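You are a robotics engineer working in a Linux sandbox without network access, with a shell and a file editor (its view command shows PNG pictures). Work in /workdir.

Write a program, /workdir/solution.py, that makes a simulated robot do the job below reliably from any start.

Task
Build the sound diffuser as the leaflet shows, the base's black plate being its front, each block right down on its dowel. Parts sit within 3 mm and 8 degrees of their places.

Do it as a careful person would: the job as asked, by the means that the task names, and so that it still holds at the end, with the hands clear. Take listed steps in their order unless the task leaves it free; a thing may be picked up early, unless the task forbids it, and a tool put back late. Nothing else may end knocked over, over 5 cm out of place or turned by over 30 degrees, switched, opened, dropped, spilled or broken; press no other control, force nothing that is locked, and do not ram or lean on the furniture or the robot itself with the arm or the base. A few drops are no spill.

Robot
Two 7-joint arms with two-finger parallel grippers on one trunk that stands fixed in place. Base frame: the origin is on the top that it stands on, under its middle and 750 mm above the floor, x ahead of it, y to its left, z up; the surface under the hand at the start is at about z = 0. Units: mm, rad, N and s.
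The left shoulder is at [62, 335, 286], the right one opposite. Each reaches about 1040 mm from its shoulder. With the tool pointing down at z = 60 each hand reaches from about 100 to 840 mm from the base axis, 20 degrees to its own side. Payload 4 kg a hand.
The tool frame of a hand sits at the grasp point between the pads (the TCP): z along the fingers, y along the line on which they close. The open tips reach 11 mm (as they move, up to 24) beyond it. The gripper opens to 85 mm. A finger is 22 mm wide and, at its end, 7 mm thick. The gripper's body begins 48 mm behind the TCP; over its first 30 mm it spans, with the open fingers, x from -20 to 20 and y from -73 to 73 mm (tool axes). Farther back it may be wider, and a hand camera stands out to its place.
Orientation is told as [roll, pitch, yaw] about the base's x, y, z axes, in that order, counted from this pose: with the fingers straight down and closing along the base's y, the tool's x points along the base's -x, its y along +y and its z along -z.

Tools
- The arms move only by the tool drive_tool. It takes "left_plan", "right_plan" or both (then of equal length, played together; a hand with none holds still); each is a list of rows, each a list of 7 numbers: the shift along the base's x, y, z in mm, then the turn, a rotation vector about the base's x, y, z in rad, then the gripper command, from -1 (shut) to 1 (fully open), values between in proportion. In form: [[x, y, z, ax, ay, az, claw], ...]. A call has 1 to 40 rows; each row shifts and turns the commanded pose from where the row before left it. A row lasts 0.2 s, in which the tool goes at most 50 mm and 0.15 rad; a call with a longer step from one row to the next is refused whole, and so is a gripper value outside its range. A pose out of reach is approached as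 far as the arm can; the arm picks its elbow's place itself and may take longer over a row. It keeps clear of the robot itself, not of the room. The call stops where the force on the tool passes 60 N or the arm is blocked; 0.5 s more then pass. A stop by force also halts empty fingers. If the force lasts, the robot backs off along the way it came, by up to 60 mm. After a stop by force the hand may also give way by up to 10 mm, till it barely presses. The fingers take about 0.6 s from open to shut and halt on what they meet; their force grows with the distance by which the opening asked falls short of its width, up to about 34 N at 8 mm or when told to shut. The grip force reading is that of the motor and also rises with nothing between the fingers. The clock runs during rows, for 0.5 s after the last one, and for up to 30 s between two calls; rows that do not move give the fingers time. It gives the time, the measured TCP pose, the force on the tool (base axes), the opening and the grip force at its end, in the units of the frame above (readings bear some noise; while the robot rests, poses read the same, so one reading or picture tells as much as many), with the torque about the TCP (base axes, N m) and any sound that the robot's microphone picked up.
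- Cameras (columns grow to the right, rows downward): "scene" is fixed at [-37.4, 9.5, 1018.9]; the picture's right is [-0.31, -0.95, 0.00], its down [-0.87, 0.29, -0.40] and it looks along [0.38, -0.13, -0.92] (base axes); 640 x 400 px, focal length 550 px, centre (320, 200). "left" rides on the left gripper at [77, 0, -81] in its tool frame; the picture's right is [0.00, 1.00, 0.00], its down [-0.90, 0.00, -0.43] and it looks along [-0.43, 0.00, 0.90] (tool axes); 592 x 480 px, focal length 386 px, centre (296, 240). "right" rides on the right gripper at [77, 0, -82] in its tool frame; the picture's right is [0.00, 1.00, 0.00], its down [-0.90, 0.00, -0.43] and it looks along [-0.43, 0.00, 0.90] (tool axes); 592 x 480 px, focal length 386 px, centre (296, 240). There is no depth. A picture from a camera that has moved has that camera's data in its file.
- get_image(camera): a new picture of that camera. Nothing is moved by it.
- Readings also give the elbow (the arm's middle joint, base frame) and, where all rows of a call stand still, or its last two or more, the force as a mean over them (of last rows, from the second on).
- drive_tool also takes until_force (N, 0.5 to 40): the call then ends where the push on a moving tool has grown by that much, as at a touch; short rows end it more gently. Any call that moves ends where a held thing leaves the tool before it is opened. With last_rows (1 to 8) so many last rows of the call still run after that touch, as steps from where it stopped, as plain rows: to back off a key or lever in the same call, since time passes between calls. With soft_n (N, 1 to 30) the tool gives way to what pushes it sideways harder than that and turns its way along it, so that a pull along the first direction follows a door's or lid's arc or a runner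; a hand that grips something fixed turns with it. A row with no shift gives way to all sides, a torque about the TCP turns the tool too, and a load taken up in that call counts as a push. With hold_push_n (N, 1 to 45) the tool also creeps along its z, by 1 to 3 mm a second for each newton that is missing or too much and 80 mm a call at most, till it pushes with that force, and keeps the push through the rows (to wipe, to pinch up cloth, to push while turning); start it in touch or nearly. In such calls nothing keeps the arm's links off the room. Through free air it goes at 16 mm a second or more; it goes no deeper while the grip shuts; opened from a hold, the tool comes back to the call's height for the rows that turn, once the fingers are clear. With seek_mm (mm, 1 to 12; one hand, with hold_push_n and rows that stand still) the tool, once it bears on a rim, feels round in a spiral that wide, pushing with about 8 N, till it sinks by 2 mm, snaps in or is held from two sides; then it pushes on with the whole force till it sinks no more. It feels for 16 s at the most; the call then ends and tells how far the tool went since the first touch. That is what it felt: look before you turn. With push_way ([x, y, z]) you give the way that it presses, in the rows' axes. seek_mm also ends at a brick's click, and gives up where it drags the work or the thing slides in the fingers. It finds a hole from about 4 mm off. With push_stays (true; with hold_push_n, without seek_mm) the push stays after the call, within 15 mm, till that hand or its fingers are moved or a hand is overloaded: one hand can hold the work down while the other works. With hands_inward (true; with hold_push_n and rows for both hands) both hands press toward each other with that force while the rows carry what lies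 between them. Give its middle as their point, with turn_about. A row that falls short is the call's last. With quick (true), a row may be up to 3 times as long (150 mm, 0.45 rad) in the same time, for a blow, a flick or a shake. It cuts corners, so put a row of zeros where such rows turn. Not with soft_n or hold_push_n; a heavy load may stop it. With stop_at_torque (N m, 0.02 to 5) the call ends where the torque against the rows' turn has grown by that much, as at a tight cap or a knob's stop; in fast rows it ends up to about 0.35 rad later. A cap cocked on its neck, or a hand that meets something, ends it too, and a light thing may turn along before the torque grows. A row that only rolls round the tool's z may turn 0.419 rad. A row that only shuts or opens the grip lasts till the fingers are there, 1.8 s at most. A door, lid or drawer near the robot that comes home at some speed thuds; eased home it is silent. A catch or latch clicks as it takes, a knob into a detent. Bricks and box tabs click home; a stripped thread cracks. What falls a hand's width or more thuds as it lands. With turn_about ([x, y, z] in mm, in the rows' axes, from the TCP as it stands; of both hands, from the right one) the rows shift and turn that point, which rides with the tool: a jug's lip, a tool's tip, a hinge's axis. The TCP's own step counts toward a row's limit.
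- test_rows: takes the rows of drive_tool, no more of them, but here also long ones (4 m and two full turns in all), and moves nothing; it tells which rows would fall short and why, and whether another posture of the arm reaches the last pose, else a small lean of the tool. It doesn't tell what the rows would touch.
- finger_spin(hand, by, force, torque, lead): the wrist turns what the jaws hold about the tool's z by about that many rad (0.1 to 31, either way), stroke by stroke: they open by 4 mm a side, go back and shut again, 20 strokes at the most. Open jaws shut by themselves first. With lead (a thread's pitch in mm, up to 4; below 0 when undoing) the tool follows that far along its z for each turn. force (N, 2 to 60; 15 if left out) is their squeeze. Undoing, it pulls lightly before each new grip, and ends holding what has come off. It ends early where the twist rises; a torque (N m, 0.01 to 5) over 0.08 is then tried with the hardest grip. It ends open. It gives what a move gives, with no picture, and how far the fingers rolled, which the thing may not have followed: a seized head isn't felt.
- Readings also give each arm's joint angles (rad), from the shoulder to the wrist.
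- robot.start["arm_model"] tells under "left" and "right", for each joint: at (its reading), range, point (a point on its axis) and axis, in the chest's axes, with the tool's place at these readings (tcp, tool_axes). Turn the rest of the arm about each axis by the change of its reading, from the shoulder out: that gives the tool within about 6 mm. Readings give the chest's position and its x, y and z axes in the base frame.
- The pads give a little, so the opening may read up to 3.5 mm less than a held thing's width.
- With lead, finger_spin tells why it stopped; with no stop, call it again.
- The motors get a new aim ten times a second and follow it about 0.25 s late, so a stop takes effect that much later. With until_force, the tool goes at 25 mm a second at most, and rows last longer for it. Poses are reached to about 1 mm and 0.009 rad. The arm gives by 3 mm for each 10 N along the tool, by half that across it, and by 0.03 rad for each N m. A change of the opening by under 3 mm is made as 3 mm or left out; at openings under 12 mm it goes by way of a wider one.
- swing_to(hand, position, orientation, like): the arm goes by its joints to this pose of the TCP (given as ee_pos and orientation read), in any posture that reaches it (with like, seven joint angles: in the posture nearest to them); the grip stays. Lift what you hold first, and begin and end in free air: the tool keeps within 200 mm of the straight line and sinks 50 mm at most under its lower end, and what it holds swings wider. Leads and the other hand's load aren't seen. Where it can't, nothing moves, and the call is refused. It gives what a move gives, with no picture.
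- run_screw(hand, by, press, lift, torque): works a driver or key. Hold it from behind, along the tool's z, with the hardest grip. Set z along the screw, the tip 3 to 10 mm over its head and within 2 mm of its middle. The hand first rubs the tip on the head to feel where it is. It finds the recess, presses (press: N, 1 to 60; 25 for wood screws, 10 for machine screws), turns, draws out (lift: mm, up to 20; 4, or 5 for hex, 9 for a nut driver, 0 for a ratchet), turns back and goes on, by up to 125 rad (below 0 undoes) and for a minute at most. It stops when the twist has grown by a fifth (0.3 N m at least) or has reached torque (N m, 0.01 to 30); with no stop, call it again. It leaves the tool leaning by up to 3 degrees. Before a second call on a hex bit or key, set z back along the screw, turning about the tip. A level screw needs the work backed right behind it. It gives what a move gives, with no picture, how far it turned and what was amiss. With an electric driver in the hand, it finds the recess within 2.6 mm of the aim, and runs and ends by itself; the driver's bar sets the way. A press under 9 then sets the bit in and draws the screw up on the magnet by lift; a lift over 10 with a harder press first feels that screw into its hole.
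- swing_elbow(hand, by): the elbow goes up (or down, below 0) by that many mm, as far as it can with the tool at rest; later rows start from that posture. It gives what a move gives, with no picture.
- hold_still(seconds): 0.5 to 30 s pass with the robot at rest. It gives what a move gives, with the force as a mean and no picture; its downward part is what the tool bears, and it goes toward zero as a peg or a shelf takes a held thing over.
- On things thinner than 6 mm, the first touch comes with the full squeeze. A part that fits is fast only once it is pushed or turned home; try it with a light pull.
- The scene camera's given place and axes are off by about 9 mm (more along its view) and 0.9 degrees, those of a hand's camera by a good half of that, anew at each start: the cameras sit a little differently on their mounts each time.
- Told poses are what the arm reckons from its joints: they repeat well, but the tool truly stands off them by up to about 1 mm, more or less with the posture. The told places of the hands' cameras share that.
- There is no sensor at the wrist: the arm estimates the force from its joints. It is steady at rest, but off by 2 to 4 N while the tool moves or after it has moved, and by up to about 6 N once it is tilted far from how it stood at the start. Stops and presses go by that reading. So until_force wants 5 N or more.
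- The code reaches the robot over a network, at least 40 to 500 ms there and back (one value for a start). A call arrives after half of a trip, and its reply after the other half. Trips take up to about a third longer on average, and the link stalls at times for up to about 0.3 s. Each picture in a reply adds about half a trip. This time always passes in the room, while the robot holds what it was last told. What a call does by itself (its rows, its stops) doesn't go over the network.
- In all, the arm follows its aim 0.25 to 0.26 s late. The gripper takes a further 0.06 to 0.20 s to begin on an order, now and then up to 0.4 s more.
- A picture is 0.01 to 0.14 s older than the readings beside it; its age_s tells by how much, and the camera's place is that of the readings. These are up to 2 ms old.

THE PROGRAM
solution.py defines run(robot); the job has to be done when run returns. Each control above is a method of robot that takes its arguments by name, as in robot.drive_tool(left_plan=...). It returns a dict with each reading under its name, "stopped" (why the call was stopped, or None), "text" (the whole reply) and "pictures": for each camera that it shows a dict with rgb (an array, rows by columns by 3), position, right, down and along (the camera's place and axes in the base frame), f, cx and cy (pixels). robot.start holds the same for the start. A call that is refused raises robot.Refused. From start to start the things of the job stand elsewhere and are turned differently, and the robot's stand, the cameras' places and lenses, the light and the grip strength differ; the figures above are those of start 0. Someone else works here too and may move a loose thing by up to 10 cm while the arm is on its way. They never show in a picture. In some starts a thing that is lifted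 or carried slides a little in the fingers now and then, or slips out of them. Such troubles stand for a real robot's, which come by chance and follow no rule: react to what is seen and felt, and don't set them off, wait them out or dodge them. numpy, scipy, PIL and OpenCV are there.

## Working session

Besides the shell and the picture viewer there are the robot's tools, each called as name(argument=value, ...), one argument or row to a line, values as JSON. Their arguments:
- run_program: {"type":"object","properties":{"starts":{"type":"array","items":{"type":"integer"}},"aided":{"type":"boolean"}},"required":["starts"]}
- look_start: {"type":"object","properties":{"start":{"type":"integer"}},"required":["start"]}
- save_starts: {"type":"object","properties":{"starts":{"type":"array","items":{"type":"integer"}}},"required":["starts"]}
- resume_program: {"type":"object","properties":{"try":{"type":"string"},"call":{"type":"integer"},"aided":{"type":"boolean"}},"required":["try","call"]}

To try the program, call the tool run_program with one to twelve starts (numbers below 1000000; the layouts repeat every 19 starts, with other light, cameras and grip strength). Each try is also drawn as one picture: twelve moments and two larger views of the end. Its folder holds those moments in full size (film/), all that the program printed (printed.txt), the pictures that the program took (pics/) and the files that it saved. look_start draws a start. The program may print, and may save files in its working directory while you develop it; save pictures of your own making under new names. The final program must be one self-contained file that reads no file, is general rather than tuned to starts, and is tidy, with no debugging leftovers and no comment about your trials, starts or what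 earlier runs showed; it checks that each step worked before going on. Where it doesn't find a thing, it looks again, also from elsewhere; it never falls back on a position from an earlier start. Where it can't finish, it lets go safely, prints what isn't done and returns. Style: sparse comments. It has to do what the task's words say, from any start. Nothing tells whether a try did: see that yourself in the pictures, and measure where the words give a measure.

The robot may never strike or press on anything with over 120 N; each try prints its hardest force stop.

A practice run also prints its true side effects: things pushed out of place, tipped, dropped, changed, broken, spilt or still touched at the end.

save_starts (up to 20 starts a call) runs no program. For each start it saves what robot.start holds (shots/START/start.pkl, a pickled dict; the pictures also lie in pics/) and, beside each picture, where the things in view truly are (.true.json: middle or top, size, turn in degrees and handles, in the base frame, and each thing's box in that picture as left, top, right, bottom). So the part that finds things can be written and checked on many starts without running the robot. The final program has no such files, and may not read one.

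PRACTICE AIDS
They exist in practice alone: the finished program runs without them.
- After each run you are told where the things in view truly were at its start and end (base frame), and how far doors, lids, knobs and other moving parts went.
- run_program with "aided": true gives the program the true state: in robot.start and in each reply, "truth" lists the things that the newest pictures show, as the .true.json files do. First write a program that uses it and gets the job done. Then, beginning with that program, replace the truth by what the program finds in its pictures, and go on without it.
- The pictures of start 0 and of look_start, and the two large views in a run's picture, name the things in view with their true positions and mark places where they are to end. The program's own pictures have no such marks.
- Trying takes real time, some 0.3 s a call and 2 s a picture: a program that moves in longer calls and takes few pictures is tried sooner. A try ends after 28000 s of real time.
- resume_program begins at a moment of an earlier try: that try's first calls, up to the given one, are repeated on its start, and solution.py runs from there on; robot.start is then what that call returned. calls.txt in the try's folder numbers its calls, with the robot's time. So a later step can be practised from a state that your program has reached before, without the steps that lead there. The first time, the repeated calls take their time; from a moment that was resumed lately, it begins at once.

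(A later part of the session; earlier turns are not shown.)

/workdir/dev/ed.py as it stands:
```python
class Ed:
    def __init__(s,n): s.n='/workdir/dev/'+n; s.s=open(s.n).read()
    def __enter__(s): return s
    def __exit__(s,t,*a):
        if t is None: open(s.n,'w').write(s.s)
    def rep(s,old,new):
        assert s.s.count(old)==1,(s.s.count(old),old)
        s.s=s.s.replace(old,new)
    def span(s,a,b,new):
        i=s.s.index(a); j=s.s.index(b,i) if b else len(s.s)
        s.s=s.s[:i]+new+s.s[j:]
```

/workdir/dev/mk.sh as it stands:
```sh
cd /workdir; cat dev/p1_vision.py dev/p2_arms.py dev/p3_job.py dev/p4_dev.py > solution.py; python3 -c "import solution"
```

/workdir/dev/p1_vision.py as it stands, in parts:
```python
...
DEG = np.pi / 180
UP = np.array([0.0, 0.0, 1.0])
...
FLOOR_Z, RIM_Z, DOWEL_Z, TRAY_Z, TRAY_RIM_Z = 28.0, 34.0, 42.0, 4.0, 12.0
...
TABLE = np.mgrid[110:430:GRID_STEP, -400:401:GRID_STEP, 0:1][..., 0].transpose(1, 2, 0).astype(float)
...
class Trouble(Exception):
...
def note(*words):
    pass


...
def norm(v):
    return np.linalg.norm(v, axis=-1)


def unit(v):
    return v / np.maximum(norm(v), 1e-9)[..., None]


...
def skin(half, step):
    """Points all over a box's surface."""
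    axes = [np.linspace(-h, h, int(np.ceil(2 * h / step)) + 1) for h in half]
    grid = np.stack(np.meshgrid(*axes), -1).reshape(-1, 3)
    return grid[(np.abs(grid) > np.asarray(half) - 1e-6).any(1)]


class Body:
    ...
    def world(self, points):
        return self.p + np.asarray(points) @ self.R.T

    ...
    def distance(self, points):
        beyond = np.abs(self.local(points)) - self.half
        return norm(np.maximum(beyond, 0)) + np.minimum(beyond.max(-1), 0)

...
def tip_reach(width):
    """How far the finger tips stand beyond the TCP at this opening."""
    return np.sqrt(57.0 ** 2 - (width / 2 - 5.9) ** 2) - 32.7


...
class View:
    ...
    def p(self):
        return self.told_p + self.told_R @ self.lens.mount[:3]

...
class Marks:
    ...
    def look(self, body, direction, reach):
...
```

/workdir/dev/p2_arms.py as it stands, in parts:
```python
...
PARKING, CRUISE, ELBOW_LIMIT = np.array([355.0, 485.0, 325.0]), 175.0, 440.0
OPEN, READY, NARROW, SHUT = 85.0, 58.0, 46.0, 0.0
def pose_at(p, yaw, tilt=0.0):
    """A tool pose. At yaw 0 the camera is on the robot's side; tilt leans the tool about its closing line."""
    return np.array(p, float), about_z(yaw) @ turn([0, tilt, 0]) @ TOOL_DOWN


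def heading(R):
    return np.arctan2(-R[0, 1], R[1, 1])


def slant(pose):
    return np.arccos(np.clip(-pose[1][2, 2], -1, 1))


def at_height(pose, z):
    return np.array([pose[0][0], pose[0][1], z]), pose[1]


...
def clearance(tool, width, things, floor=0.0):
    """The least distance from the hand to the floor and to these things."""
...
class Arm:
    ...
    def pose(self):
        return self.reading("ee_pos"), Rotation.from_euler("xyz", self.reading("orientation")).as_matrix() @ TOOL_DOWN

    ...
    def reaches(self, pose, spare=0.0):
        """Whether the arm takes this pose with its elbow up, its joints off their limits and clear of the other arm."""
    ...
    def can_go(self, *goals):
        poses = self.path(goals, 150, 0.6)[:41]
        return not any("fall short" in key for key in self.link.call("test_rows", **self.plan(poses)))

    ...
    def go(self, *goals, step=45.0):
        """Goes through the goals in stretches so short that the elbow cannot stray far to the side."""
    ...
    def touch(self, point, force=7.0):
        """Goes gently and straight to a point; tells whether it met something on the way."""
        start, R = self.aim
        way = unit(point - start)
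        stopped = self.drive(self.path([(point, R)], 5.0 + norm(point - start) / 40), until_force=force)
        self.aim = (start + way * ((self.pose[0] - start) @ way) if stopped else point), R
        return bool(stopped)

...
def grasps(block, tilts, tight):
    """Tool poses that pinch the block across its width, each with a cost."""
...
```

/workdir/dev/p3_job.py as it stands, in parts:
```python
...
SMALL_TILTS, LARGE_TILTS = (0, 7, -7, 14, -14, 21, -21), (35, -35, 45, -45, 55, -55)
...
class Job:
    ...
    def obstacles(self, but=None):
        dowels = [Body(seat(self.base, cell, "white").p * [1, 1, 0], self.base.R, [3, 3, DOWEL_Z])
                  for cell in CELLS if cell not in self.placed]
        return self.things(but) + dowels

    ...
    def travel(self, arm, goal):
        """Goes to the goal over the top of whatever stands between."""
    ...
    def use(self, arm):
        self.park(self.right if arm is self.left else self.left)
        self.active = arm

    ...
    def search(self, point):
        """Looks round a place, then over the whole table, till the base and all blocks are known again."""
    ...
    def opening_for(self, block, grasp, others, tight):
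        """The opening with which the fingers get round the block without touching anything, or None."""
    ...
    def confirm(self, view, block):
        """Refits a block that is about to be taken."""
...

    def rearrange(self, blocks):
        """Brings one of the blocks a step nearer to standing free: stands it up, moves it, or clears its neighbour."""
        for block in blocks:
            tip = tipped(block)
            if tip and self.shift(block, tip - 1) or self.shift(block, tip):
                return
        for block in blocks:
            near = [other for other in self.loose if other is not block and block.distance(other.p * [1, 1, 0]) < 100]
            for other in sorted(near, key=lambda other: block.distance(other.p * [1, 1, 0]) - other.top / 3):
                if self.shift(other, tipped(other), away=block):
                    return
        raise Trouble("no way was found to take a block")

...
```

run_program(
  starts=[105,106,107,108,109,110,111,112],
  aided=true,
)

```text
start 105: the program ran to its end; ended at 939 s after 736 calls; force stops 0; side effects: none; picture: runs/031_start105/film.png
truly, at the start (base frame, mm): diffuser base middle [258.0, -108.0, 21.0], turned -112.0 degrees; yellow block middle [173.0, 242.0, 32.0], turned -88.0 degrees; white block middle [189.0, -285.0, 20.0], turned -92.0 degrees; red block middle [244.0, 242.0, 44.0], turned -87.0 degrees; white block middle [174.0, 170.0, 20.0], turned -89.0 degrees; red block middle [260.0, -285.0, 44.0], turned -91.0 degrees; blue block middle [331.0, -285.0, 56.0], turned -93.0 degrees; yellow block middle [189.0, -357.0, 32.0], turned -88.0 degrees; blue block middle [316.0, 170.0, 56.0], turned -90.0 degrees; yellow block middle [260.0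, -357.0, 32.0], turned -92.0 degrees; red block middle [245.0, 170.0, 44.0], turned -87.0 degrees; white block middle [331.0, -357.0, 20.0], turned -89.0 degrees; leaflet middle [525.0, -64.0, 133.0], turned -80.0 degrees; white lead middle [285.0, -481.0, 4.0]; purple lead middle [284.0, -541.0, 4.0]; white plug middle [192.0, -461.0, 7.0], turned -90.0 degrees
truly, at the end (base frame, mm): diffuser base middle [258.0, -108.0, 21.0], turned -112.0 degrees; yellow block middle [303.0, -105.0, 56.0], turned -112.0 degrees; blue block middle [229.0, -75.0, 80.0], turned -112.0 degrees; white block middle [274.0, -179.0, 44.0], turned -112.0 degrees; red block middle [200.0, -149.0, 68.0], turned -111.0 degrees; white block middle [214.0, -112.0, 44.0], turned -22.0 degrees; red block middle [288.0, -142.0, 68.0], turned -22.0 degrees; blue block middle [252.0, -127.0, 80.0], turned -113.0 degrees; yellow block middle [244.0, -38.0, 56.0], turned -22.0 degrees; blue block middle [318.0, -68.0, 80.0], turned -112.0 degrees; yellow block middle [237.0, -164.0, 56.0], turned -23.0 degrees; red block middle [267.0, -90.0, 68.0], turned -112.0 degrees; white block middle [282.0, -53.0, 44.0], turned 68.0 degrees; white lead middle [285.0, -481.0, 4.0]; purple lead middle [284.0, -541.0, 4.0]; orange lead middle [284.0, -601.0, 4.0]

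start 106: the program ran to its end; ended at 920 s after 683 calls; force stops 0; side effects: none; picture: runs/031_start106/film.png
truly, at the start (base frame, mm): diffuser base middle [252.0, -108.0, 21.0], turned -103.0 degrees; yellow block middle [239.0, 245.0, 32.0], turned -88.0 degrees; blue block middle [381.0, 245.0, 56.0], turned -90.0 degrees; white block middle [241.0, -285.0, 20.0], turned -90.0 degrees; red block middle [310.0, 245.0, 44.0], turned -87.0 degrees; white block middle [239.0, 173.0, 20.0], turned -89.0 degrees; red block middle [312.0, -283.0, 44.0], turned -89.0 degrees; blue block middle [383.0, -281.0, 56.0], turned -91.0 degrees; yellow block middle [243.0, -357.0, 32.0], turned -86.0 degrees; blue block middle [381.0, 173.0, 56.0], turned -90.0 degrees; yellow block middle [314.0, -355.0, 32.0], turned -90.0 degrees; red block middle [310.0, 173.0, 44.0], turned -87.0 degrees; white block middle [385.0, -352.0, 20.0], turned -87.0 degrees; leaflet middle [582.0, -44.0, 133.0], turned -95.0 degrees; purple lead middle [334.0, -541.0, 4.0]; orange lead middle [334.0, -601.0, 4.0]
truly, at the end (base frame, mm): diffuser base middle [252.0, -108.0, 21.0], turned -103.0 degrees; yellow block middle [239.0, -166.0, 56.0], turned -103.0 degrees; blue block middle [218.0, -80.0, 80.0], turned -12.0 degrees; white block middle [210.0, -119.0, 44.0], turned -103.0 degrees; red block middle [201.0, -157.0, 68.0], turned -103.0 degrees; white block middle [267.0, -50.0, 44.0], turned -103.0 degrees; red block middle [288.0, -136.0, 68.0], turned -13.0 degrees; blue block middle [249.0, -128.0, 80.0], turned -13.0 degrees; yellow block middle [297.0, -98.0, 56.0], turned -104.0 degrees; blue block middle [306.0, -59.0, 80.0], turned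 -103.0 degrees; yellow block middle [228.0, -41.0, 56.0], turned -103.0 degrees; red block middle [257.0, -89.0, 68.0], turned -103.0 degrees; white block middle [278.0, -176.0, 44.0], turned -13.0 degrees; white lead middle [335.0, -481.0, 4.0]; purple lead middle [334.0, -541.0, 4.0]; white plug middle [242.0, -501.0, 7.0], turned -90.0 degrees

start 107: the program ran to its end; ended at 861 s after 630 calls; force stops 0; side effects: none; picture: runs/031_start107/film.png
truly, at the start (base frame, mm): diffuser base middle [282.0, -127.0, 21.0], turned -88.0 degrees; yellow block middle [239.0, 245.0, 32.0], turned -88.0 degrees; blue block middle [381.0, 245.0, 56.0], turned -90.0 degrees; white block middle [226.0, -282.0, 20.0], turned -93.0 degrees; red block middle [310.0, 245.0, 44.0], turned -87.0 degrees; white block middle [239.0, 173.0, 20.0], turned -89.0 degrees; red block middle [297.0, -283.0, 44.0], turned -92.0 degrees; blue block middle [368.0, -285.0, 56.0], turned -94.0 degrees; yellow block middle [224.0, -354.0, 32.0], turned -89.0 degrees; blue block middle [381.0, 173.0, 56.0], turned -90.0 degrees; yellow block middle [295.0, -355.0, 32.0], turned -93.0 degrees; red block middle [310.0, 173.0, 44.0], turned -87.0 degrees; white block middle [366.0, -357.0, 20.0], turned -90.0 degrees; leaflet middle [577.0, -89.0, 133.0], turned -84.0 degrees; white lead middle [335.0, -481.0, 4.0]; purple lead middle [334.0, -541.0, 4.0]
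truly, at the end (base frame, mm): diffuser base middle [282.0, -127.0, 21.0], turned -88.0 degrees; yellow block middle [241.0, -68.0, 56.0], turned 2.0 degrees; blue block middle [242.0, -108.0, 80.0], turned -88.0 degrees; white block middle [244.0, -148.0, 44.0], turned -178.0 degrees; red block middle [245.0, -188.0, 68.0], turned -89.0 degrees; white block middle [281.0, -67.0, 44.0], turned -88.0 degrees; red block middle [323.0, -145.0, 68.0], turned 2.0 degrees; blue block middle [321.0, -65.0, 80.0], turned -88.0 degrees; yellow block middle [322.0, -105.0, 56.0], turned -88.0 degrees; blue block middle [284.0, -146.0, 80.0], turned -88.0 degrees; yellow block middle [285.0, -187.0, 56.0], turned -88.0 degrees; red block middle [282.0, -106.0, 68.0], turned -88.0 degrees; white block middle [325.0, -185.0, 44.0], turned 2.0 degrees; white lead middle [335.0, -481.0, 4.0]; purple lead middle [334.0, -541.0, 4.0]; white plug middle [242.0, -501.0, 7.0], turned -90.0 degrees

start 108: the program ran to its end; ended at 1159 s after 758 calls; force stops 0; side effects: none; picture: runs/031_start108/film.png
truly, at the start (base frame, mm): diffuser base middle [303.0, -106.0, 21.0], turned -101.0 degrees; yellow block middle [239.0, 245.0, 32.0], turned -88.0 degrees; blue block middle [381.0, 245.0, 56.0], turned -90.0 degrees; white block middle [230.0, -282.0, 20.0], turned -92.0 degrees; red block middle [310.0, 245.0, 44.0], turned -87.0 degrees; white block middle [239.0, 173.0, 20.0], turned -89.0 degrees; red block middle [301.0, -282.0, 44.0], turned -91.0 degrees; blue block middle [372.0, -282.0, 56.0], turned -93.0 degrees; yellow block middle [229.0, -354.0, 32.0], turned -88.0 degrees; blue block middle [381.0, 173.0, 56.0], turned -90.0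 degrees; yellow block middle [300.0, -354.0, 32.0], turned -92.0 degrees; red block middle [310.0, 173.0, 44.0], turned -87.0 degrees; white block middle [371.0, -354.0, 20.0], turned -89.0 degrees; leaflet middle [603.0, -37.0, 133.0], turned -88.0 degrees; orange lead middle [334.0, -601.0, 4.0]; purple lead middle [334.0, -541.0, 4.0]
truly, at the end (base frame, mm): diffuser base middle [303.0, -106.0, 21.0], turned -101.0 degrees; yellow block middle [348.0, -94.0, 56.0], turned -101.0 degrees; blue block middle [300.0, -126.0, 80.0], turned 169.0 degrees; white block middle [316.0, -48.0, 44.0], turned -101.0 degrees; red block middle [308.0, -87.0, 68.0], turned -101.0 degrees; white block middle [261.0, -119.0, 44.0], turned -101.0 degrees; red block middle [254.0, -158.0, 68.0], turned 79.0 degrees; blue block middle [269.0, -80.0, 80.0], turned -101.0 degrees; yellow block middle [276.0, -40.0, 56.0], turned -101.0 degrees; blue block middle [355.0, -56.0, 80.0], turned -101.0 degrees; yellow block middle [293.0, -165.0, 56.0], turned -10.0 degrees; red block middle [340.0, -134.0, 68.0], turned -11.0 degrees; white block middle [332.0, -173.0, 44.0], turned -11.0 degrees; white lead middle [335.0, -481.0, 4.0]; yellow lead middle [334.0, 449.0, 4.0]; purple lead middle [334.0, -541.0, 4.0]

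start 109: the program ran to its end; ended at 1203 s after 778 calls; force stops 0; side effects: none; picture: runs/031_start109/film.png
truly, at the start (base frame, mm): diffuser base middle [199.0, -59.0, 21.0], turned -109.0 degrees; yellow block middle [189.0, 295.0, 32.0], turned -88.0 degrees; blue block middle [331.0, 295.0, 56.0], turned -90.0 degrees; white block middle [165.0, -236.0, 20.0], turned -91.0 degrees; red block middle [260.0, 295.0, 44.0], turned -87.0 degrees; white block middle [189.0, 223.0, 20.0], turned -89.0 degrees; red block middle [236.0, -234.0, 44.0], turned -90.0 degrees; blue block middle [307.0, -233.0, 56.0], turned -92.0 degrees; yellow block middle [166.0, -308.0, 32.0], turned -87.0 degrees; blue block middle [331.0, 223.0, 56.0], turned -90.0 degrees; yellow block middle [237.0, -306.0, 32.0], turned -91.0 degrees; red block middle [260.0, 223.0, 44.0], turned -87.0 degrees; white block middle [308.0, -305.0, 20.0], turned -88.0 degrees; leaflet middle [509.0, -49.0, 133.0], turned -91.0 degrees; purple lead middle [284.0, -491.0, 4.0]; orange lead middle [284.0, -551.0, 4.0]
truly, at the end (base frame, mm): diffuser base middle [199.0, -59.0, 21.0], turned -109.0 degrees; yellow block middle [189.0, 295.0, 32.0], turned -88.0 degrees; blue block middle [331.0, 295.0, 56.0], turned -90.0 degrees; white block middle [165.0, -236.0, 20.0], turned -91.0 degrees; red block middle [260.0, 295.0, 44.0], turned -87.0 degrees; white block middle [-37.0, -156.0, 19.0], turned -169.0 degrees; red block middle [236.0, -234.0, 44.0], turned -90.0 degrees; blue block middle [307.0, -233.0, 56.0], turned -92.0 degrees; yellow block middle [166.0, -308.0, 32.0], turned -87.0 degrees; blue block middle [331.0, 223.0, 56.0], turned -90.0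 degrees; yellow block middle [237.0, -306.0, 32.0], turned -91.0 degrees; red block middle [260.0, 223.0, 44.0], turned -87.0 degrees; white block middle [308.0, -305.0, 20.0], turned -88.0 degrees; purple lead middle [284.0, -491.0, 4.0]; yellow lead middle [284.0, 499.0, 4.0]; blue lead middle [284.0, 439.0, 4.0]
Not finished: not all blocks were found. Not done (row from the back, column from the left): [(1, 1), (1, 2), (1, 3), (1, 4), (2, 1), (2, 2), (2, 3), (2, 4), (3, 1), (3, 2), (3, 3), (3, 4)]

start 110: the program ran to its end; ended at 994 s after 830 calls; force stops 0; side effects: none; picture: runs/031_start110/film.png
truly, at the start (base frame, mm): diffuser base middle [275.0, -118.0, 21.0], turned -96.0 degrees; yellow block middle [239.0, 245.0, 32.0], turned -88.0 degrees; blue block middle [381.0, 245.0, 56.0], turned -90.0 degrees; white block middle [225.0, -286.0, 20.0], turned -92.0 degrees; red block middle [310.0, 245.0, 44.0], turned -87.0 degrees; white block middle [239.0, 173.0, 20.0], turned -89.0 degrees; red block middle [296.0, -285.0, 44.0], turned -91.0 degrees; blue block middle [367.0, -285.0, 56.0], turned -93.0 degrees; yellow block middle [225.0, -358.0, 32.0], turned -88.0 degrees; blue block middle [381.0, 173.0, 56.0], turned -90.0 degrees; yellow block middle [296.0, -357.0, 32.0], turned -92.0 degrees; red block middle [310.0, 173.0, 44.0], turned -87.0 degrees; white block middle [367.0, -357.0, 20.0], turned -89.0 degrees; leaflet middle [575.0, -86.0, 133.0], turned -92.0 degrees; purple lead middle [334.0, -541.0, 4.0]; white lead middle [335.0, -481.0, 4.0]
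truly, at the end (base frame, mm): diffuser base middle [275.0, -118.0, 21.0], turned -96.0 degrees; yellow block middle [270.0, -178.0, 56.0], turned 174.0 degrees; blue block middle [238.0, -94.0, 80.0], turned -96.0 degrees; white block middle [234.0, -134.0, 44.0], turned -6.0 degrees; red block middle [278.0, -98.0, 68.0], turned -96.0 degrees; white block middle [281.0, -59.0, 44.0], turned -96.0 degrees; red block middle [313.0, -142.0, 68.0], turned -6.0 degrees; blue block middle [274.0, -138.0, 80.0], turned -96.0 degrees; yellow block middle [317.0, -103.0, 56.0], turned -96.0 degrees; blue block middle [321.0, -62.0, 80.0], turned -96.0 degrees; yellow block middle [242.0, -55.0, 56.0], turned -5.0 degrees; red block middle [230.0, -174.0, 68.0], turned -96.0 degrees; white block middle [310.0, -182.0, 44.0], turned -6.0 degrees; white lead middle [335.0, -481.0, 4.0]; yellow lead middle [334.0, 449.0, 4.0]; purple lead middle [334.0, -541.0, 4.0]

start 111: the program ran to its end; ended at 1139 s after 773 calls; force stops 0; side effects: none; picture: runs/031_start111/film.png
truly, at the start (base frame, mm): diffuser base middle [264.0, -108.0, 21.0], turned -93.0 degrees; yellow block middle [239.0, 245.0, 32.0], turned -88.0 degrees; blue block middle [381.0, 245.0, 56.0], turned -90.0 degrees; white block middle [229.0, -284.0, 20.0], turned -94.0 degrees; red block middle [310.0, 245.0, 44.0], turned -87.0 degrees; white block middle [239.0, 173.0, 20.0], turned -89.0 degrees; red block middle [300.0, -287.0, 44.0], turned -93.0 degrees; blue block middle [371.0, -289.0, 56.0], turned -95.0 degrees; yellow block middle [226.0, -356.0, 32.0], turned -90.0 degrees; blue block middle [381.0, 173.0, 56.0], turned -90.0 degrees; yellow block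 middle [297.0, -359.0, 32.0], turned -94.0 degrees; red block middle [310.0, 173.0, 44.0], turned -87.0 degrees; white block middle [368.0, -361.0, 20.0], turned -91.0 degrees; purple lead middle [334.0, -541.0, 4.0]; orange lead middle [334.0, -601.0, 4.0]; white lead middle [335.0, -481.0, 4.0]
truly, at the end (base frame, mm): diffuser base middle [264.0, -108.0, 21.0], turned -93.0 degrees; yellow block middle [306.0, -90.0, 56.0], turned -93.0 degrees; blue block middle [263.0, -128.0, 80.0], turned 177.0 degrees; white block middle [224.0, -126.0, 44.0], turned -93.0 degrees; red block middle [222.0, -165.0, 68.0], turned -93.0 degrees; white block middle [268.0, -48.0, 44.0], turned -93.0 degrees; red block middle [304.0, -130.0, 68.0], turned -3.0 degrees; blue block middle [226.0, -85.0, 80.0], turned -93.0 degrees; yellow block middle [262.0, -168.0, 56.0], turned -93.0 degrees; blue block middle [308.0, -50.0, 80.0], turned 177.0 degrees; yellow block middle [228.0, -46.0, 56.0], turned -2.0 degrees; red block middle [266.0, -87.0, 68.0], turned -93.0 degrees; white block middle [302.0, -170.0, 44.0], turned -3.0 degrees; white lead middle [335.0, -481.0, 4.0]; yellow lead middle [334.0, 449.0, 4.0]; purple lead middle [334.0, -541.0, 4.0]

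start 112: the program ran to its end; ended at 990 s after 666 calls; force stops 0; side effects: none; picture: runs/031_start112/film.png
truly, at the start (base frame, mm): diffuser base middle [204.0, -72.0, 21.0], turned -80.0 degrees; yellow block middle [189.0, 295.0, 32.0], turned -88.0 degrees; blue block middle [331.0, 295.0, 56.0], turned -90.0 degrees; white block middle [189.0, -235.0, 20.0], turned -92.0 degrees; red block middle [260.0, 295.0, 44.0], turned -87.0 degrees; white block middle [189.0, 223.0, 20.0], turned -89.0 degrees; red block middle [260.0, -235.0, 44.0], turned -91.0 degrees; blue block middle [331.0, -235.0, 56.0], turned -93.0 degrees; yellow block middle [189.0, -307.0, 32.0], turned -88.0 degrees; blue block middle [331.0, 223.0, 56.0], turned -90.0 degrees; yellow block middle [260.0, -307.0, 32.0], turned -92.0 degrees; red block middle [260.0, 223.0, 44.0], turned -87.0 degrees; white block middle [331.0, -307.0, 20.0], turned -89.0 degrees; leaflet middle [522.0, -32.0, 133.0], turned -92.0 degrees; white lead middle [285.0, -431.0, 4.0]; purple lead middle [284.0, -491.0, 4.0]
truly, at the end (base frame, mm): diffuser base middle [204.0, -72.0, 21.0], turned -80.0 degrees; yellow block middle [155.0, -19.0, 56.0], turned -80.0 degrees; blue block middle [331.0, 295.0, 56.0], turned -90.0 degrees; white block middle [255.0, -123.0, 44.0], turned -171.0 degrees; red block middle [260.0, 295.0, 44.0], turned -87.0 degrees; white block middle [169.0, -98.0, 44.0], turned 9.0 degrees; red block middle [247.0, -84.0, 68.0], turned -170.0 degrees; blue block middle [331.0, -235.0, 56.0], turned -93.0 degrees; yellow block middle [215.0, -130.0, 56.0], turned -80.0 degrees; blue block middle [331.0, 223.0, 56.0], turned -90.0 degrees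; yellow block middle [240.0, -45.0, 56.0], turned -80.0 degrees; red block middle [242.0, 55.0, 19.0], turned 0.0 degrees; white block middle [194.0, -12.0, 44.0], turned 10.0 degrees; purple lead middle [284.0, -491.0, 4.0]; yellow lead middle [284.0, 499.0, 4.0]; blue lead middle [284.0, 439.0, 4.0]
Not finished: no way was found to take a block. Not done (row from the back, column from the left): [(1, 1), (2, 2), (2, 3), (3, 2), (3, 4)]
```

```bash
cd /workdir; grep -v -e closer -e candidate -e hole -e 'track base' -e ' enter ' runs/031_start109/notes.txt | cut -c1-220 | head -30; echo ======; grep -v -e candidate -e hole -e 'track base' runs/031_start112/notes.txt | tail -42 | cut -c1-240
```

```text
[16] tucked left [-0.3  0.   0.2] [ 0.32  0.26 -0.73  1.72 -0.01  0.93  0.57]
[42] calibrated left [-3.55 -0.4   6.99 -0.01  0.   -0.  ] [0.35 0.21 0.42 0.27 0.18 0.28] <wood [200.3 -60.3  17. ] yaw -19.2 lean 0.0 err [ 0.5 -1.1 -0. ] -0.2 t0>
[46] leaflet [ 443.02 -175.08   63.38] [-0.86  0.02  0.5 ] [0.02 1.   0.  ]
[56] tucked left [ 0.7 -0.2 -0.3] [ 0.01  0.06  0.53  1.75 -0.03  1.34  0.53]
[94] calibrated right [-0.9   4.53 12.09 -0.    0.   -0.  ] [0.32 0.16 0.34 0.51 0.24 0.30] <wood [200.  -59.5  17. ] yaw -19.1 lean 0.0 err [ 0.3 -0.2  0. ] -0.1 t0>
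[95] move right <white [190.3 222.3  21.5] yaw 0.8 lean 0.0 err [ 1.3 -0.7  1.5] -0.2 t0> to [ 218.15 -129.3    44.  ] cost 3.60 -179.16 -109.13 0.04 0.02 58.00 False
[100] confirm <white [189.3 223.1  20.8] yaw 0.8 lean 0.0 err [0.3 0.1 0.8] -0.2 t0> [-1.06  0.76 -0.77] 1.00
[103] confirm <white [189.6 223.1  21.4] yaw 0.7 lean 0.2 err [0.6 0.1 1.4] -0.3 t0> [0.35 0.03 0.6 ] 1.00
[104] gripped 38.10
[107] INJECT 1 8 9 [214.60 -90.20 176.60]
[108] TROUBLE a block slipped out of the fingers
[121] tucked right [-0.1   0.3  -0.85] [ 0.35  0.19 -0.86  2.23  0.41  0.78 -1.47]
[208] TROUBLE not all blocks were found
[252] tucked left [-0.4  0.  -0.7] [-0.05  0.06  0.47  1.75 -0.03  1.35  0.52]
[286] tucked left [-0.5 -0.1 -0.2] [ 0.27  0.27 -0.8   1.72  0.02  0.93  0.54]
[294] tucked left [-0.84 -0.4  -0.19] [ 0.06 -0.16  0.33  1.99 -0.07  1.22  0.96]
[332] tucked left [0.6 0.3 0.2] [ 0.34  0.35 -0.99  1.69  0.23  0.93  0.21]
[338] tucked left [0.34 0.   0.36] [-0.07 -0.29  0.14  2.12 -0.21  1.25  1.38]
[351] TROUBLE not all blocks were found
[380] tucked left [ 0.  -0.2  0.2] [ 0.21 -0.01 -0.4   1.96 -0.33  1.02  1.11]
[392] tucked right [-0.13 -0.66  0.14] [ 0.05 -0.08  0.52  1.89 -0.04  1.25  0.93]
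[441] elbow before right [ -46.  -370.9  691. ] 9.70 [ 0.3  -0.28  0.74  2.06 -0.06  1.28  1.55]
[442] elbow after [ -31.  -341.1  696.9] [ 0.14 -0.84 -0.54] [ 0.05 -0.23  0.57  2.06 -0.13  1.29  1.66]
[448] TROUBLE not all blocks were found
[480] tucked left [ 0.   0.5 -0.3] [ 0.5  -0.02 -0.11  1.97 -0.34  1.02  1.11]
[525] tucked left [0.4 0.6 0. ] [ 0.33  0.34 -0.99  1.7   0.22  0.92  0.22]
[531] tucked left [-0.16 -0.6   0.26] [-0.07 -0.29  0.14  2.12 -0.21  1.25  1.39]
[544] TROUBLE not all blocks were found
[620] tucked left [ 0.  -0.1  0.5] [ 0.24 -0.08 -0.21  2.02 -0.38  1.07  1.28]
[663] tucked left [0.  0.5 0.4] [ 0.33  0.35 -0.99  1.7   0.22  0.93  0.21]
======
[392] TROUBLE a block slipped out of the fingers
[406] tucked right [ 0.46  0.37 -0.34] [ 0.42  0.26 -0.86  2.1   0.43  0.87 -1.54]
[441] closer <red [242.2  55.3  19.6] yaw -92.4 lean 89.8 err [0.2 0.3 0.6] -2.4 t90> 0.97 3
[441] enter <red [242.2  55.3  19.6] yaw -92.4 lean 89.8 err [0.2 0.3 0.6] -2.4 t90> 1 1
[441] spots 0 [[230. 116.   0.] [282. 116.   0.] [326.  92.   0.] [346.  44.   0.] [350.  -8.   0.] [178. 104.   0.]]
[441] spots 0 [[230. 116.   0.] [282. 116.   0.] [326.  92.   0.] [346.  44.   0.] [350.  -8.   0.] [178. 104.   0.]]
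[441] spots 1 [[230. 116.   0.] [282. 116.   0.] [326.  92.   0.] [346.  44.   0.] [350.  -8.   0.] [178. 104.   0.]]
[441] TROUBLE no way was found to take a block
[489] spots 0 [[234. 116.   0.] [286. 116.   0.] [330.  88.   0.] [346.  40.   0.] [350. -12.   0.] [182. 108.   0.]]
[489] spots 0 [[234. 116.   0.] [286. 116.   0.] [330.  88.   0.] [346.  40.   0.] [350. -12.   0.] [182. 108.   0.]]
[489] spots 1 [[234. 116.   0.] [286. 116.   0.] [330.  88.   0.] [346.  40.   0.] [350. -12.   0.] [182. 108.   0.]]
[489] TROUBLE no way was found to take a block
[492] tucked left [-0.02 -0.98 -0.3 ] [ 0.23  0.24 -0.55  2.01 -0.18  0.94  1.73]
[512] tucked right [ 0.48 -0.19  0.05] [ 0.39  0.24 -0.84  2.17  0.46  0.81 -1.53]
[530] spots 0 [[230. 116.   0.] [282. 116.   0.] [326.  92.   0.] [346.  44.   0.] [350.  -8.   0.] [178. 104.   0.]]
[530] spots 0 [[230. 116.   0.] [282. 116.   0.] [326.  92.   0.] [346.  44.   0.] [350.  -8.   0.] [178. 104.   0.]]
[530] spots 1 [[230. 116.   0.] [282. 116.   0.] [326.  92.   0.] [346.  44.   0.] [350.  -8.   0.] [178. 104.   0.]]
[530] TROUBLE no way was found to take a block
[532] elbow before left [257.  391.  652.9] 46.25 [-0.25  0.53 -1.33  1.99  0.31  0.97  1.18]
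[533] elbow after [165.  324.  693.1] [ 1.3 -0.7  0.3] [ 0.12  0.26 -0.69  2.   -0.12  0.94  1.66]
[541] tucked left [-0.1 -0.5 -0.3] [ 0.03  0.05  0.55  1.75 -0.03  1.34  0.53]
[554] tucked right [ 0.51 -0.29 -0.55] [ 0.4   0.24 -0.83  2.17  0.44  0.8  -1.52]
[573] spots 0 [[234. 116.   0.] [286. 116.   0.] [330.  88.   0.] [346.  40.   0.] [350. -12.   0.] [182. 108.   0.]]
[573] spots 0 [[234. 116.   0.] [286. 116.   0.] [330.  88.   0.] [346.  40.   0.] [350. -12.   0.] [182. 108.   0.]]
[573] spots 1 [[234. 116.   0.] [286. 116.   0.] [330.  88.   0.] [346.  40.   0.] [350. -12.   0.] [182. 108.   0.]]
[573] TROUBLE no way was found to take a block
[583] tucked left [ 0.4 -0.5 -0.3] [-0.03  0.06  0.49  1.75 -0.03  1.35  0.52]
[596] tucked right [ 0.78 -0.21 -0.25] [ 0.41  0.24 -0.83  2.17  0.45  0.8  -1.53]
[615] spots 0 [[234. 116.   0.] [286. 116.   0.] [330.  88.   0.] [346.  40.   0.] [350. -12.   0.] [182. 108.   0.]]
[615] spots 0 [[234. 116.   0.] [286. 116.   0.] [330.  88.   0.] [346.  40.   0.] [350. -12.   0.] [182. 108.   0.]]
[615] spots 1 [[234. 116.   0.] [286. 116.   0.] [330.  88.   0.] [346.  40.   0.] [350. -12.   0.] [182. 108.   0.]]
[615] TROUBLE no way was found to take a block
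[624] tucked left [ 0.4 -0.6  0.1] [-0.02  0.06  0.5   1.75 -0.02  1.35  0.52]
[637] tucked right [ 0.64 -0.17  0.25] [ 0.42  0.24 -0.81  2.17  0.44  0.81 -1.52]
[646] tucked left [0.32 0.29 0.1 ] [ 0.12 -0.04 -0.48  2.13 -0.05  0.96  0.32]
[656] spots 0 [[230. 116.   0.] [282. 116.   0.] [326.  92.   0.] [346.  44.   0.] [350.  -8.   0.] [178. 104.   0.]]
[656] spots 0 [[230. 116.   0.] [282. 116.   0.] [326.  92.   0.] [346.  44.   0.] [350.  -8.   0.] [178. 104.   0.]]
[656] spots 1 [[230. 116.   0.] [282. 116.   0.] [326.  92.   0.] [346.  44.   0.] [350.  -8.   0.] [178. 104.   0.]]
[656] TROUBLE no way was found to take a block
[658] elbow before left [212.9 399.1 671.8] 31.07 [-0.36  0.43 -1.32  2.04  0.2   0.94  1.23]
[659] elbow after [142.9 337.9 698. ] [ 1.07 -0.89  0.6 ] [-0.01  0.21 -0.75  2.04 -0.14  0.94  1.61]
[666] tucked left [ 0.4 -0.8 -0.2] [ 0.06  0.06  0.58  1.75 -0.04  1.34  0.54]
```

View /workdir/runs/031_start112/film.png

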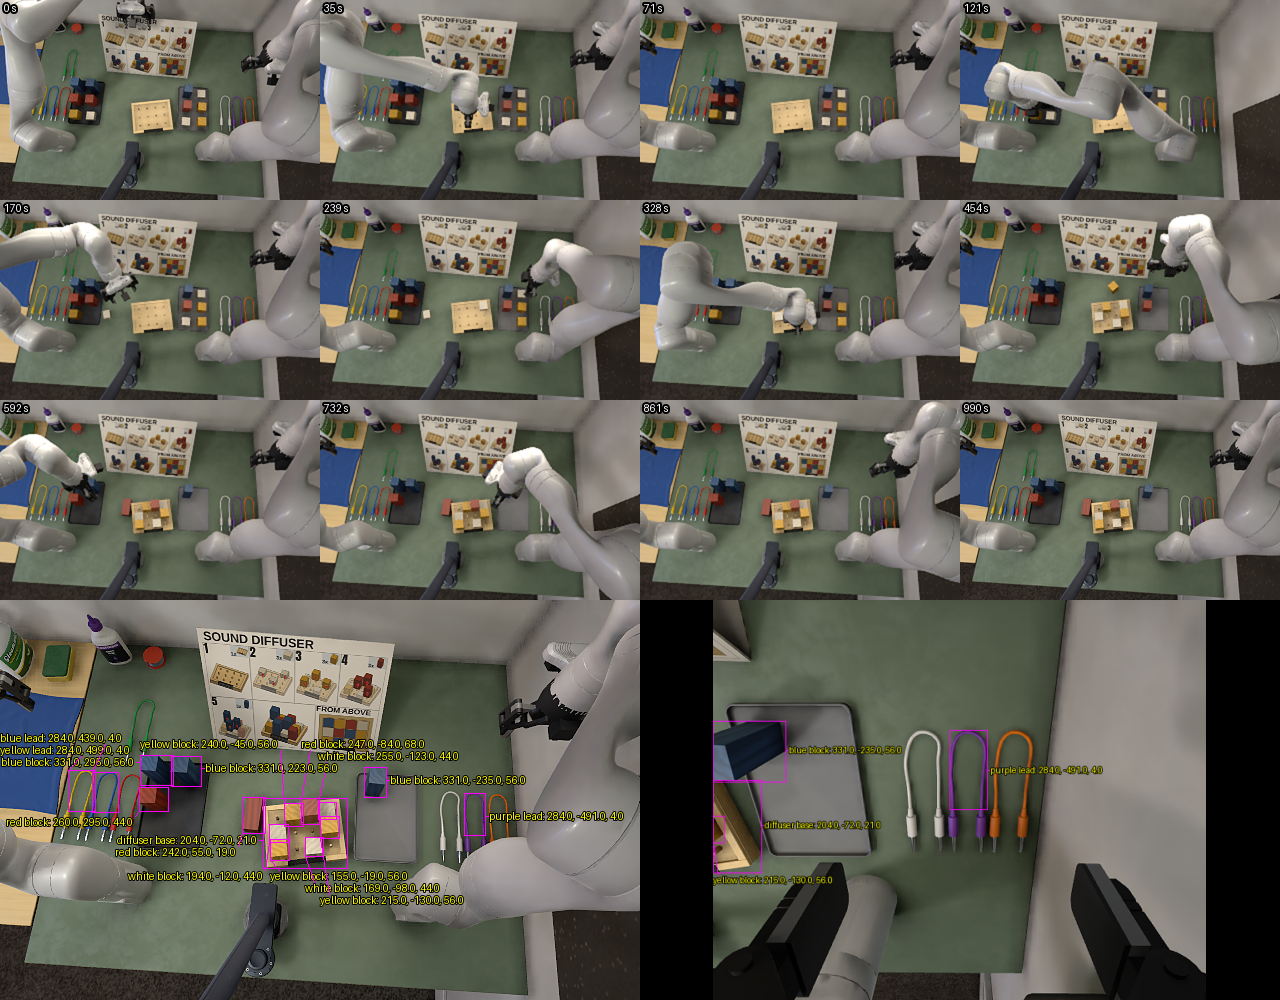

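```bash
cd /workdir; cat > dev/drops.py <<'E'
import re,glob,numpy as np
real,inj=[],[]
for f in sorted(glob.glob('runs/*/notes.txt')):
    L=open(f).read().split('\n')
    for i,l in enumerate(L):
        if 'TROUBLE a block slipped' in l:
            injected='INJECT' in L[i-1] and 'base' not in L[i-1]
            m=re.search(r'\[\[?(-?[\d.]+) +(-?[\d.]+) +(-?[\d.]+)\]',L[i-1])
            at=np.array(m.groups(),float) if m else np.full(3,np.nan)
            end=None
            for k in L[i+1:]:
                if ' enter ' in k:
                    end=np.array(re.search(r'<\w+ \[(.*?)\]',k)[1].split(),float); col=re.search(r'<(\w+)',k)[1]; tip=k.split()[-1]; break
                if ' move ' in k: break
            (inj if injected else real).append((f[5:-10],at,end,col if end is not None else '',tip if end is not None else ''))
for name,X in(('real',real),('inj',inj)):
    print(name,len(X),'not found',[x[0] for x in X if x[2] is None])
    d=np.array([np.linalg.norm((x[2]-x[1])[:2]) for x in X if x[2] is not None]); print(' roll',np.nanpercentile(d,[25,50,75,90,100]).round())
    print(' x',sorted(int(x[2][0]) for x in X if x[2] is not None)[:8])
for x in real: print(x[0],x[1].round(),None if x[2] is None else x[2].round(),x[3],x[4])
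E
python dev/drops.py
```

```text
real 20 not found []
 roll [ 31.  66.  89. 109. 162.]
 x [162, 171, 183, 228, 233, 235, 243, 275]
inj 77 not found ['031_start109']
 roll [  2.  11.  67. 104. 239.]
 x [132, 142, 151, 154, 171, 181, 191, 191]
012_start5 [187. -85. 214.] [233.  71.  20.] red 1
014_start14 [332. 294. 222.] [397. 292.  27.] blue 1
014_start5 [332. 171. 234.] [229. 174.  24.] blue 1
016_start3 [189. 222. 178.] [171. 206.  22.] white 0
016_start3 [332. 294. 250.] [332. 290.  56.] blue 0
016_start8 [ 379. -380.  154.] [ 379. -347.   28.] blue 1
016_start9 [375. 239. 251.] [379. 252.  57.] blue 0
017_start12 [ 228. -119.  178.] [ 162. -123.   20.] white 1
017_start15 [200.  66. 213.] [183. -24.  20.] red 1
017_start15 [160.  19. 212.] [243.  42.  21.] red 1
017_start15 [ 366. -286.  221.] [ 422. -275.   30.] blue 1
027_start142 [373. 167. 216.] [386. 194.  56.] blue 0
027_start142 [ 366. -287.  224.] [ 296. -282.   24.] blue 1
027_start18 [381. 172. 216.] [276. 219.  23.] blue 1
028_start154 [nan nan nan] [ 295. -361.   32.] yellow 0
028_start162 [316. 169. 216.] [327. 104.  28.] blue 1
028_start162 [ 331. -284.  234.] [ 344. -216.   27.] blue 1
028_start177 [294. -58. 184.] [ 236. -148.   54.] white 1
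029_start127 [ 314. -279.  176.] [ 332. -238.   41.] red 1
029_start188 [260. 222. 196.] [276. 204.  45.] red 0
```

```bash
cd /workdir/dev; python - <<'E'
from ed import Ed
with Ed('p3_job.py') as e:
    e.rep('''    def rearrange(self, blocks):''','''    def pushes(self, block):
        """Ways to push a block over bare table to where the fingers get round it: arm, first pose and last pose."""
        others, shell = self.obstacles(block), block.world(skin(block.half, 10))
        ways = [unit(way * [1, 1, 0]) for way in (*block.R.T, *-block.R.T) if abs(way[2]) < 0.3]
        for length, way in itertools.product((45, 70, 100, 140), ways):
            target, steps = block.at(block.p + length * way, block.R), np.linspace(0, length, 8)[:, None] * way
            gaps = [min(other.distance(shell + step).min() for other in others) for step in steps]
            under = self.bare[target.distance(TABLE + target.p[2] * UP) < 0]
            if min(gaps) < min(gaps[0], 4) - 2 or under.sum() <= 0.9 * max(under.size, 60):
                continue
            if not any(self.opening_for(target, grasp, others, False) for _, grasp in grasps(target, [0], False)):
                continue
            behind = block.p * [1, 1, 0] - (np.abs(way @ block.R) @ block.half + 24) * way + 17 * UP
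            for tilt, quarter, arm in itertools.product(SMALL_TILTS, range(4), self.arms):
                R = pose_at(behind, np.arctan2(way[1], way[0]) + quarter * np.pi / 2, tilt * DEG)[1]
                poses = [(behind - tip_reach(SHUT) * R[:, 2] + step, R) for step in steps * (1 + 20 / length)]
                if (all(arm.reaches(pose) and clearance(pose, SHUT, others, TRAY_RIM_Z) > 2 for pose in poses)
                        and clearance(poses[0], SHUT, [block]) > 4):
                    yield arm, poses[0], poses[-1]

    def shove(self, block):
        """Pushes a low block clear with shut fingers; tells whether it could."""
        for arm, start, end in itertools.islice(self.pushes(block), 8 * (block.top < 55)):
            self.use(arm)
            if arm.can_go(at_height(start, CRUISE), start, end):
                note("shove", arm.name, block, start[0], end[0], heading(start[1]) / DEG, slant(start) / DEG)
                arm.opening = SHUT
                self.travel(arm, at_height(start, CRUISE))
                self.confirm(arm.look(), block)
                self.loose.remove(block)
                if not arm.touch(start[0]):
                    arm.touch(end[0], 10.0)
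                    arm.touch(arm.aim[0] + 6 * unit(start[0] - end[0]))
                arm.go(at_height(arm.aim, CRUISE))
                self.search(end[0])
                return True
        return False

    def rearrange(self, blocks):''')
    e.rep('''        raise Trouble("no way was found to take a block")''','''        if not any(map(self.shove, blocks)):
            raise Trouble("no way was found to take a block")''')
E
cd ..; sh dev/mk.sh; python -c "import solution"; sed -n 385,395p runs/031_start112/calls.txt | cut -c1-150;  sed -n 438,446p runs/031_start112/calls.txt | cut -c1-150
```

```text
385 550.1 s drive_tool
386 554.3 s drive_tool
387 554.6 s get_image
388 556.7 s drive_tool
389 559.1 s drive_tool
390 561.9 s drive_tool
391 563.1 s drive_tool
392 564.5 s drive_tool
393 566.1 s drive_tool
394 567.1 s drive_tool
395 567.5 s test_rows
438 626.2 s drive_tool
439 628.4 s drive_tool
440 630.0 s drive_tool
441 630.3 s get_image
442 641.5 s drive_tool
443 641.8 s test_rows
444 643.4 s drive_tool
445 645.0 s drive_tool
446 646.0 s drive_tool
```

resume_program(
  try="031_start112",
  call=441,
  aided=true,
)

```text
start 112: the program ran to its end; ended at 1734 s after 784 calls; force stops 0; side effects: none; picture: runs/032_start112/film.png
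truly, at the start (base frame, mm): diffuser base middle [204.0, -72.0, 21.0], turned -80.0 degrees; yellow block middle [189.0, 295.0, 32.0], turned -88.0 degrees; blue block middle [331.0, 295.0, 56.0], turned -90.0 degrees; white block middle [189.0, -235.0, 20.0], turned -92.0 degrees; red block middle [260.0, 295.0, 44.0], turned -87.0 degrees; white block middle [189.0, 223.0, 20.0], turned -89.0 degrees; red block middle [260.0, -235.0, 44.0], turned -91.0 degrees; blue block middle [331.0, -235.0, 56.0], turned -93.0 degrees; yellow block middle [189.0, -307.0, 32.0], turned -88.0 degrees; blue block middle [331.0, 223.0, 56.0], turned -90.0 degrees; yellow block middle [260.0, -307.0, 32.0], turned -92.0 degrees; red block middle [260.0, 223.0, 44.0], turned -87.0 degrees; white block middle [331.0, -307.0, 20.0], turned -89.0 degrees; leaflet middle [522.0, -32.0, 133.0], turned -92.0 degrees; white lead middle [285.0, -431.0, 4.0]; purple lead middle [284.0, -491.0, 4.0]
truly, at the end (base frame, mm): diffuser base middle [204.0, -72.0, 21.0], turned -80.0 degrees; yellow block middle [155.0, -19.0, 56.0], turned -80.0 degrees; blue block middle [162.0, -59.0, 80.0], turned -170.0 degrees; white block middle [255.0, -123.0, 44.0], turned -171.0 degrees; red block middle [202.0, -52.0, 68.0], turned -81.0 degrees; white block middle [169.0, -98.0, 44.0], turned 9.0 degrees; red block middle [247.0, -84.0, 68.0], turned -170.0 degrees; blue block middle [208.0, -91.0, 80.0], turned -80.0 degrees; yellow block middle [215.0, -130.0, 56.0], turned -80.0 degrees; blue block middle [234.0, -5.0, 80.0], turned -80.0 degrees; yellow block middle [240.0, -45.0, 56.0], turned -80.0 degrees; red block middle [176.0, -137.0, 68.0], turned -170.0 degrees; white block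 middle [194.0, -12.0, 44.0], turned 10.0 degrees; purple lead middle [284.0, -491.0, 4.0]; yellow lead middle [284.0, 499.0, 4.0]; blue lead middle [284.0, 439.0, 4.0]
```

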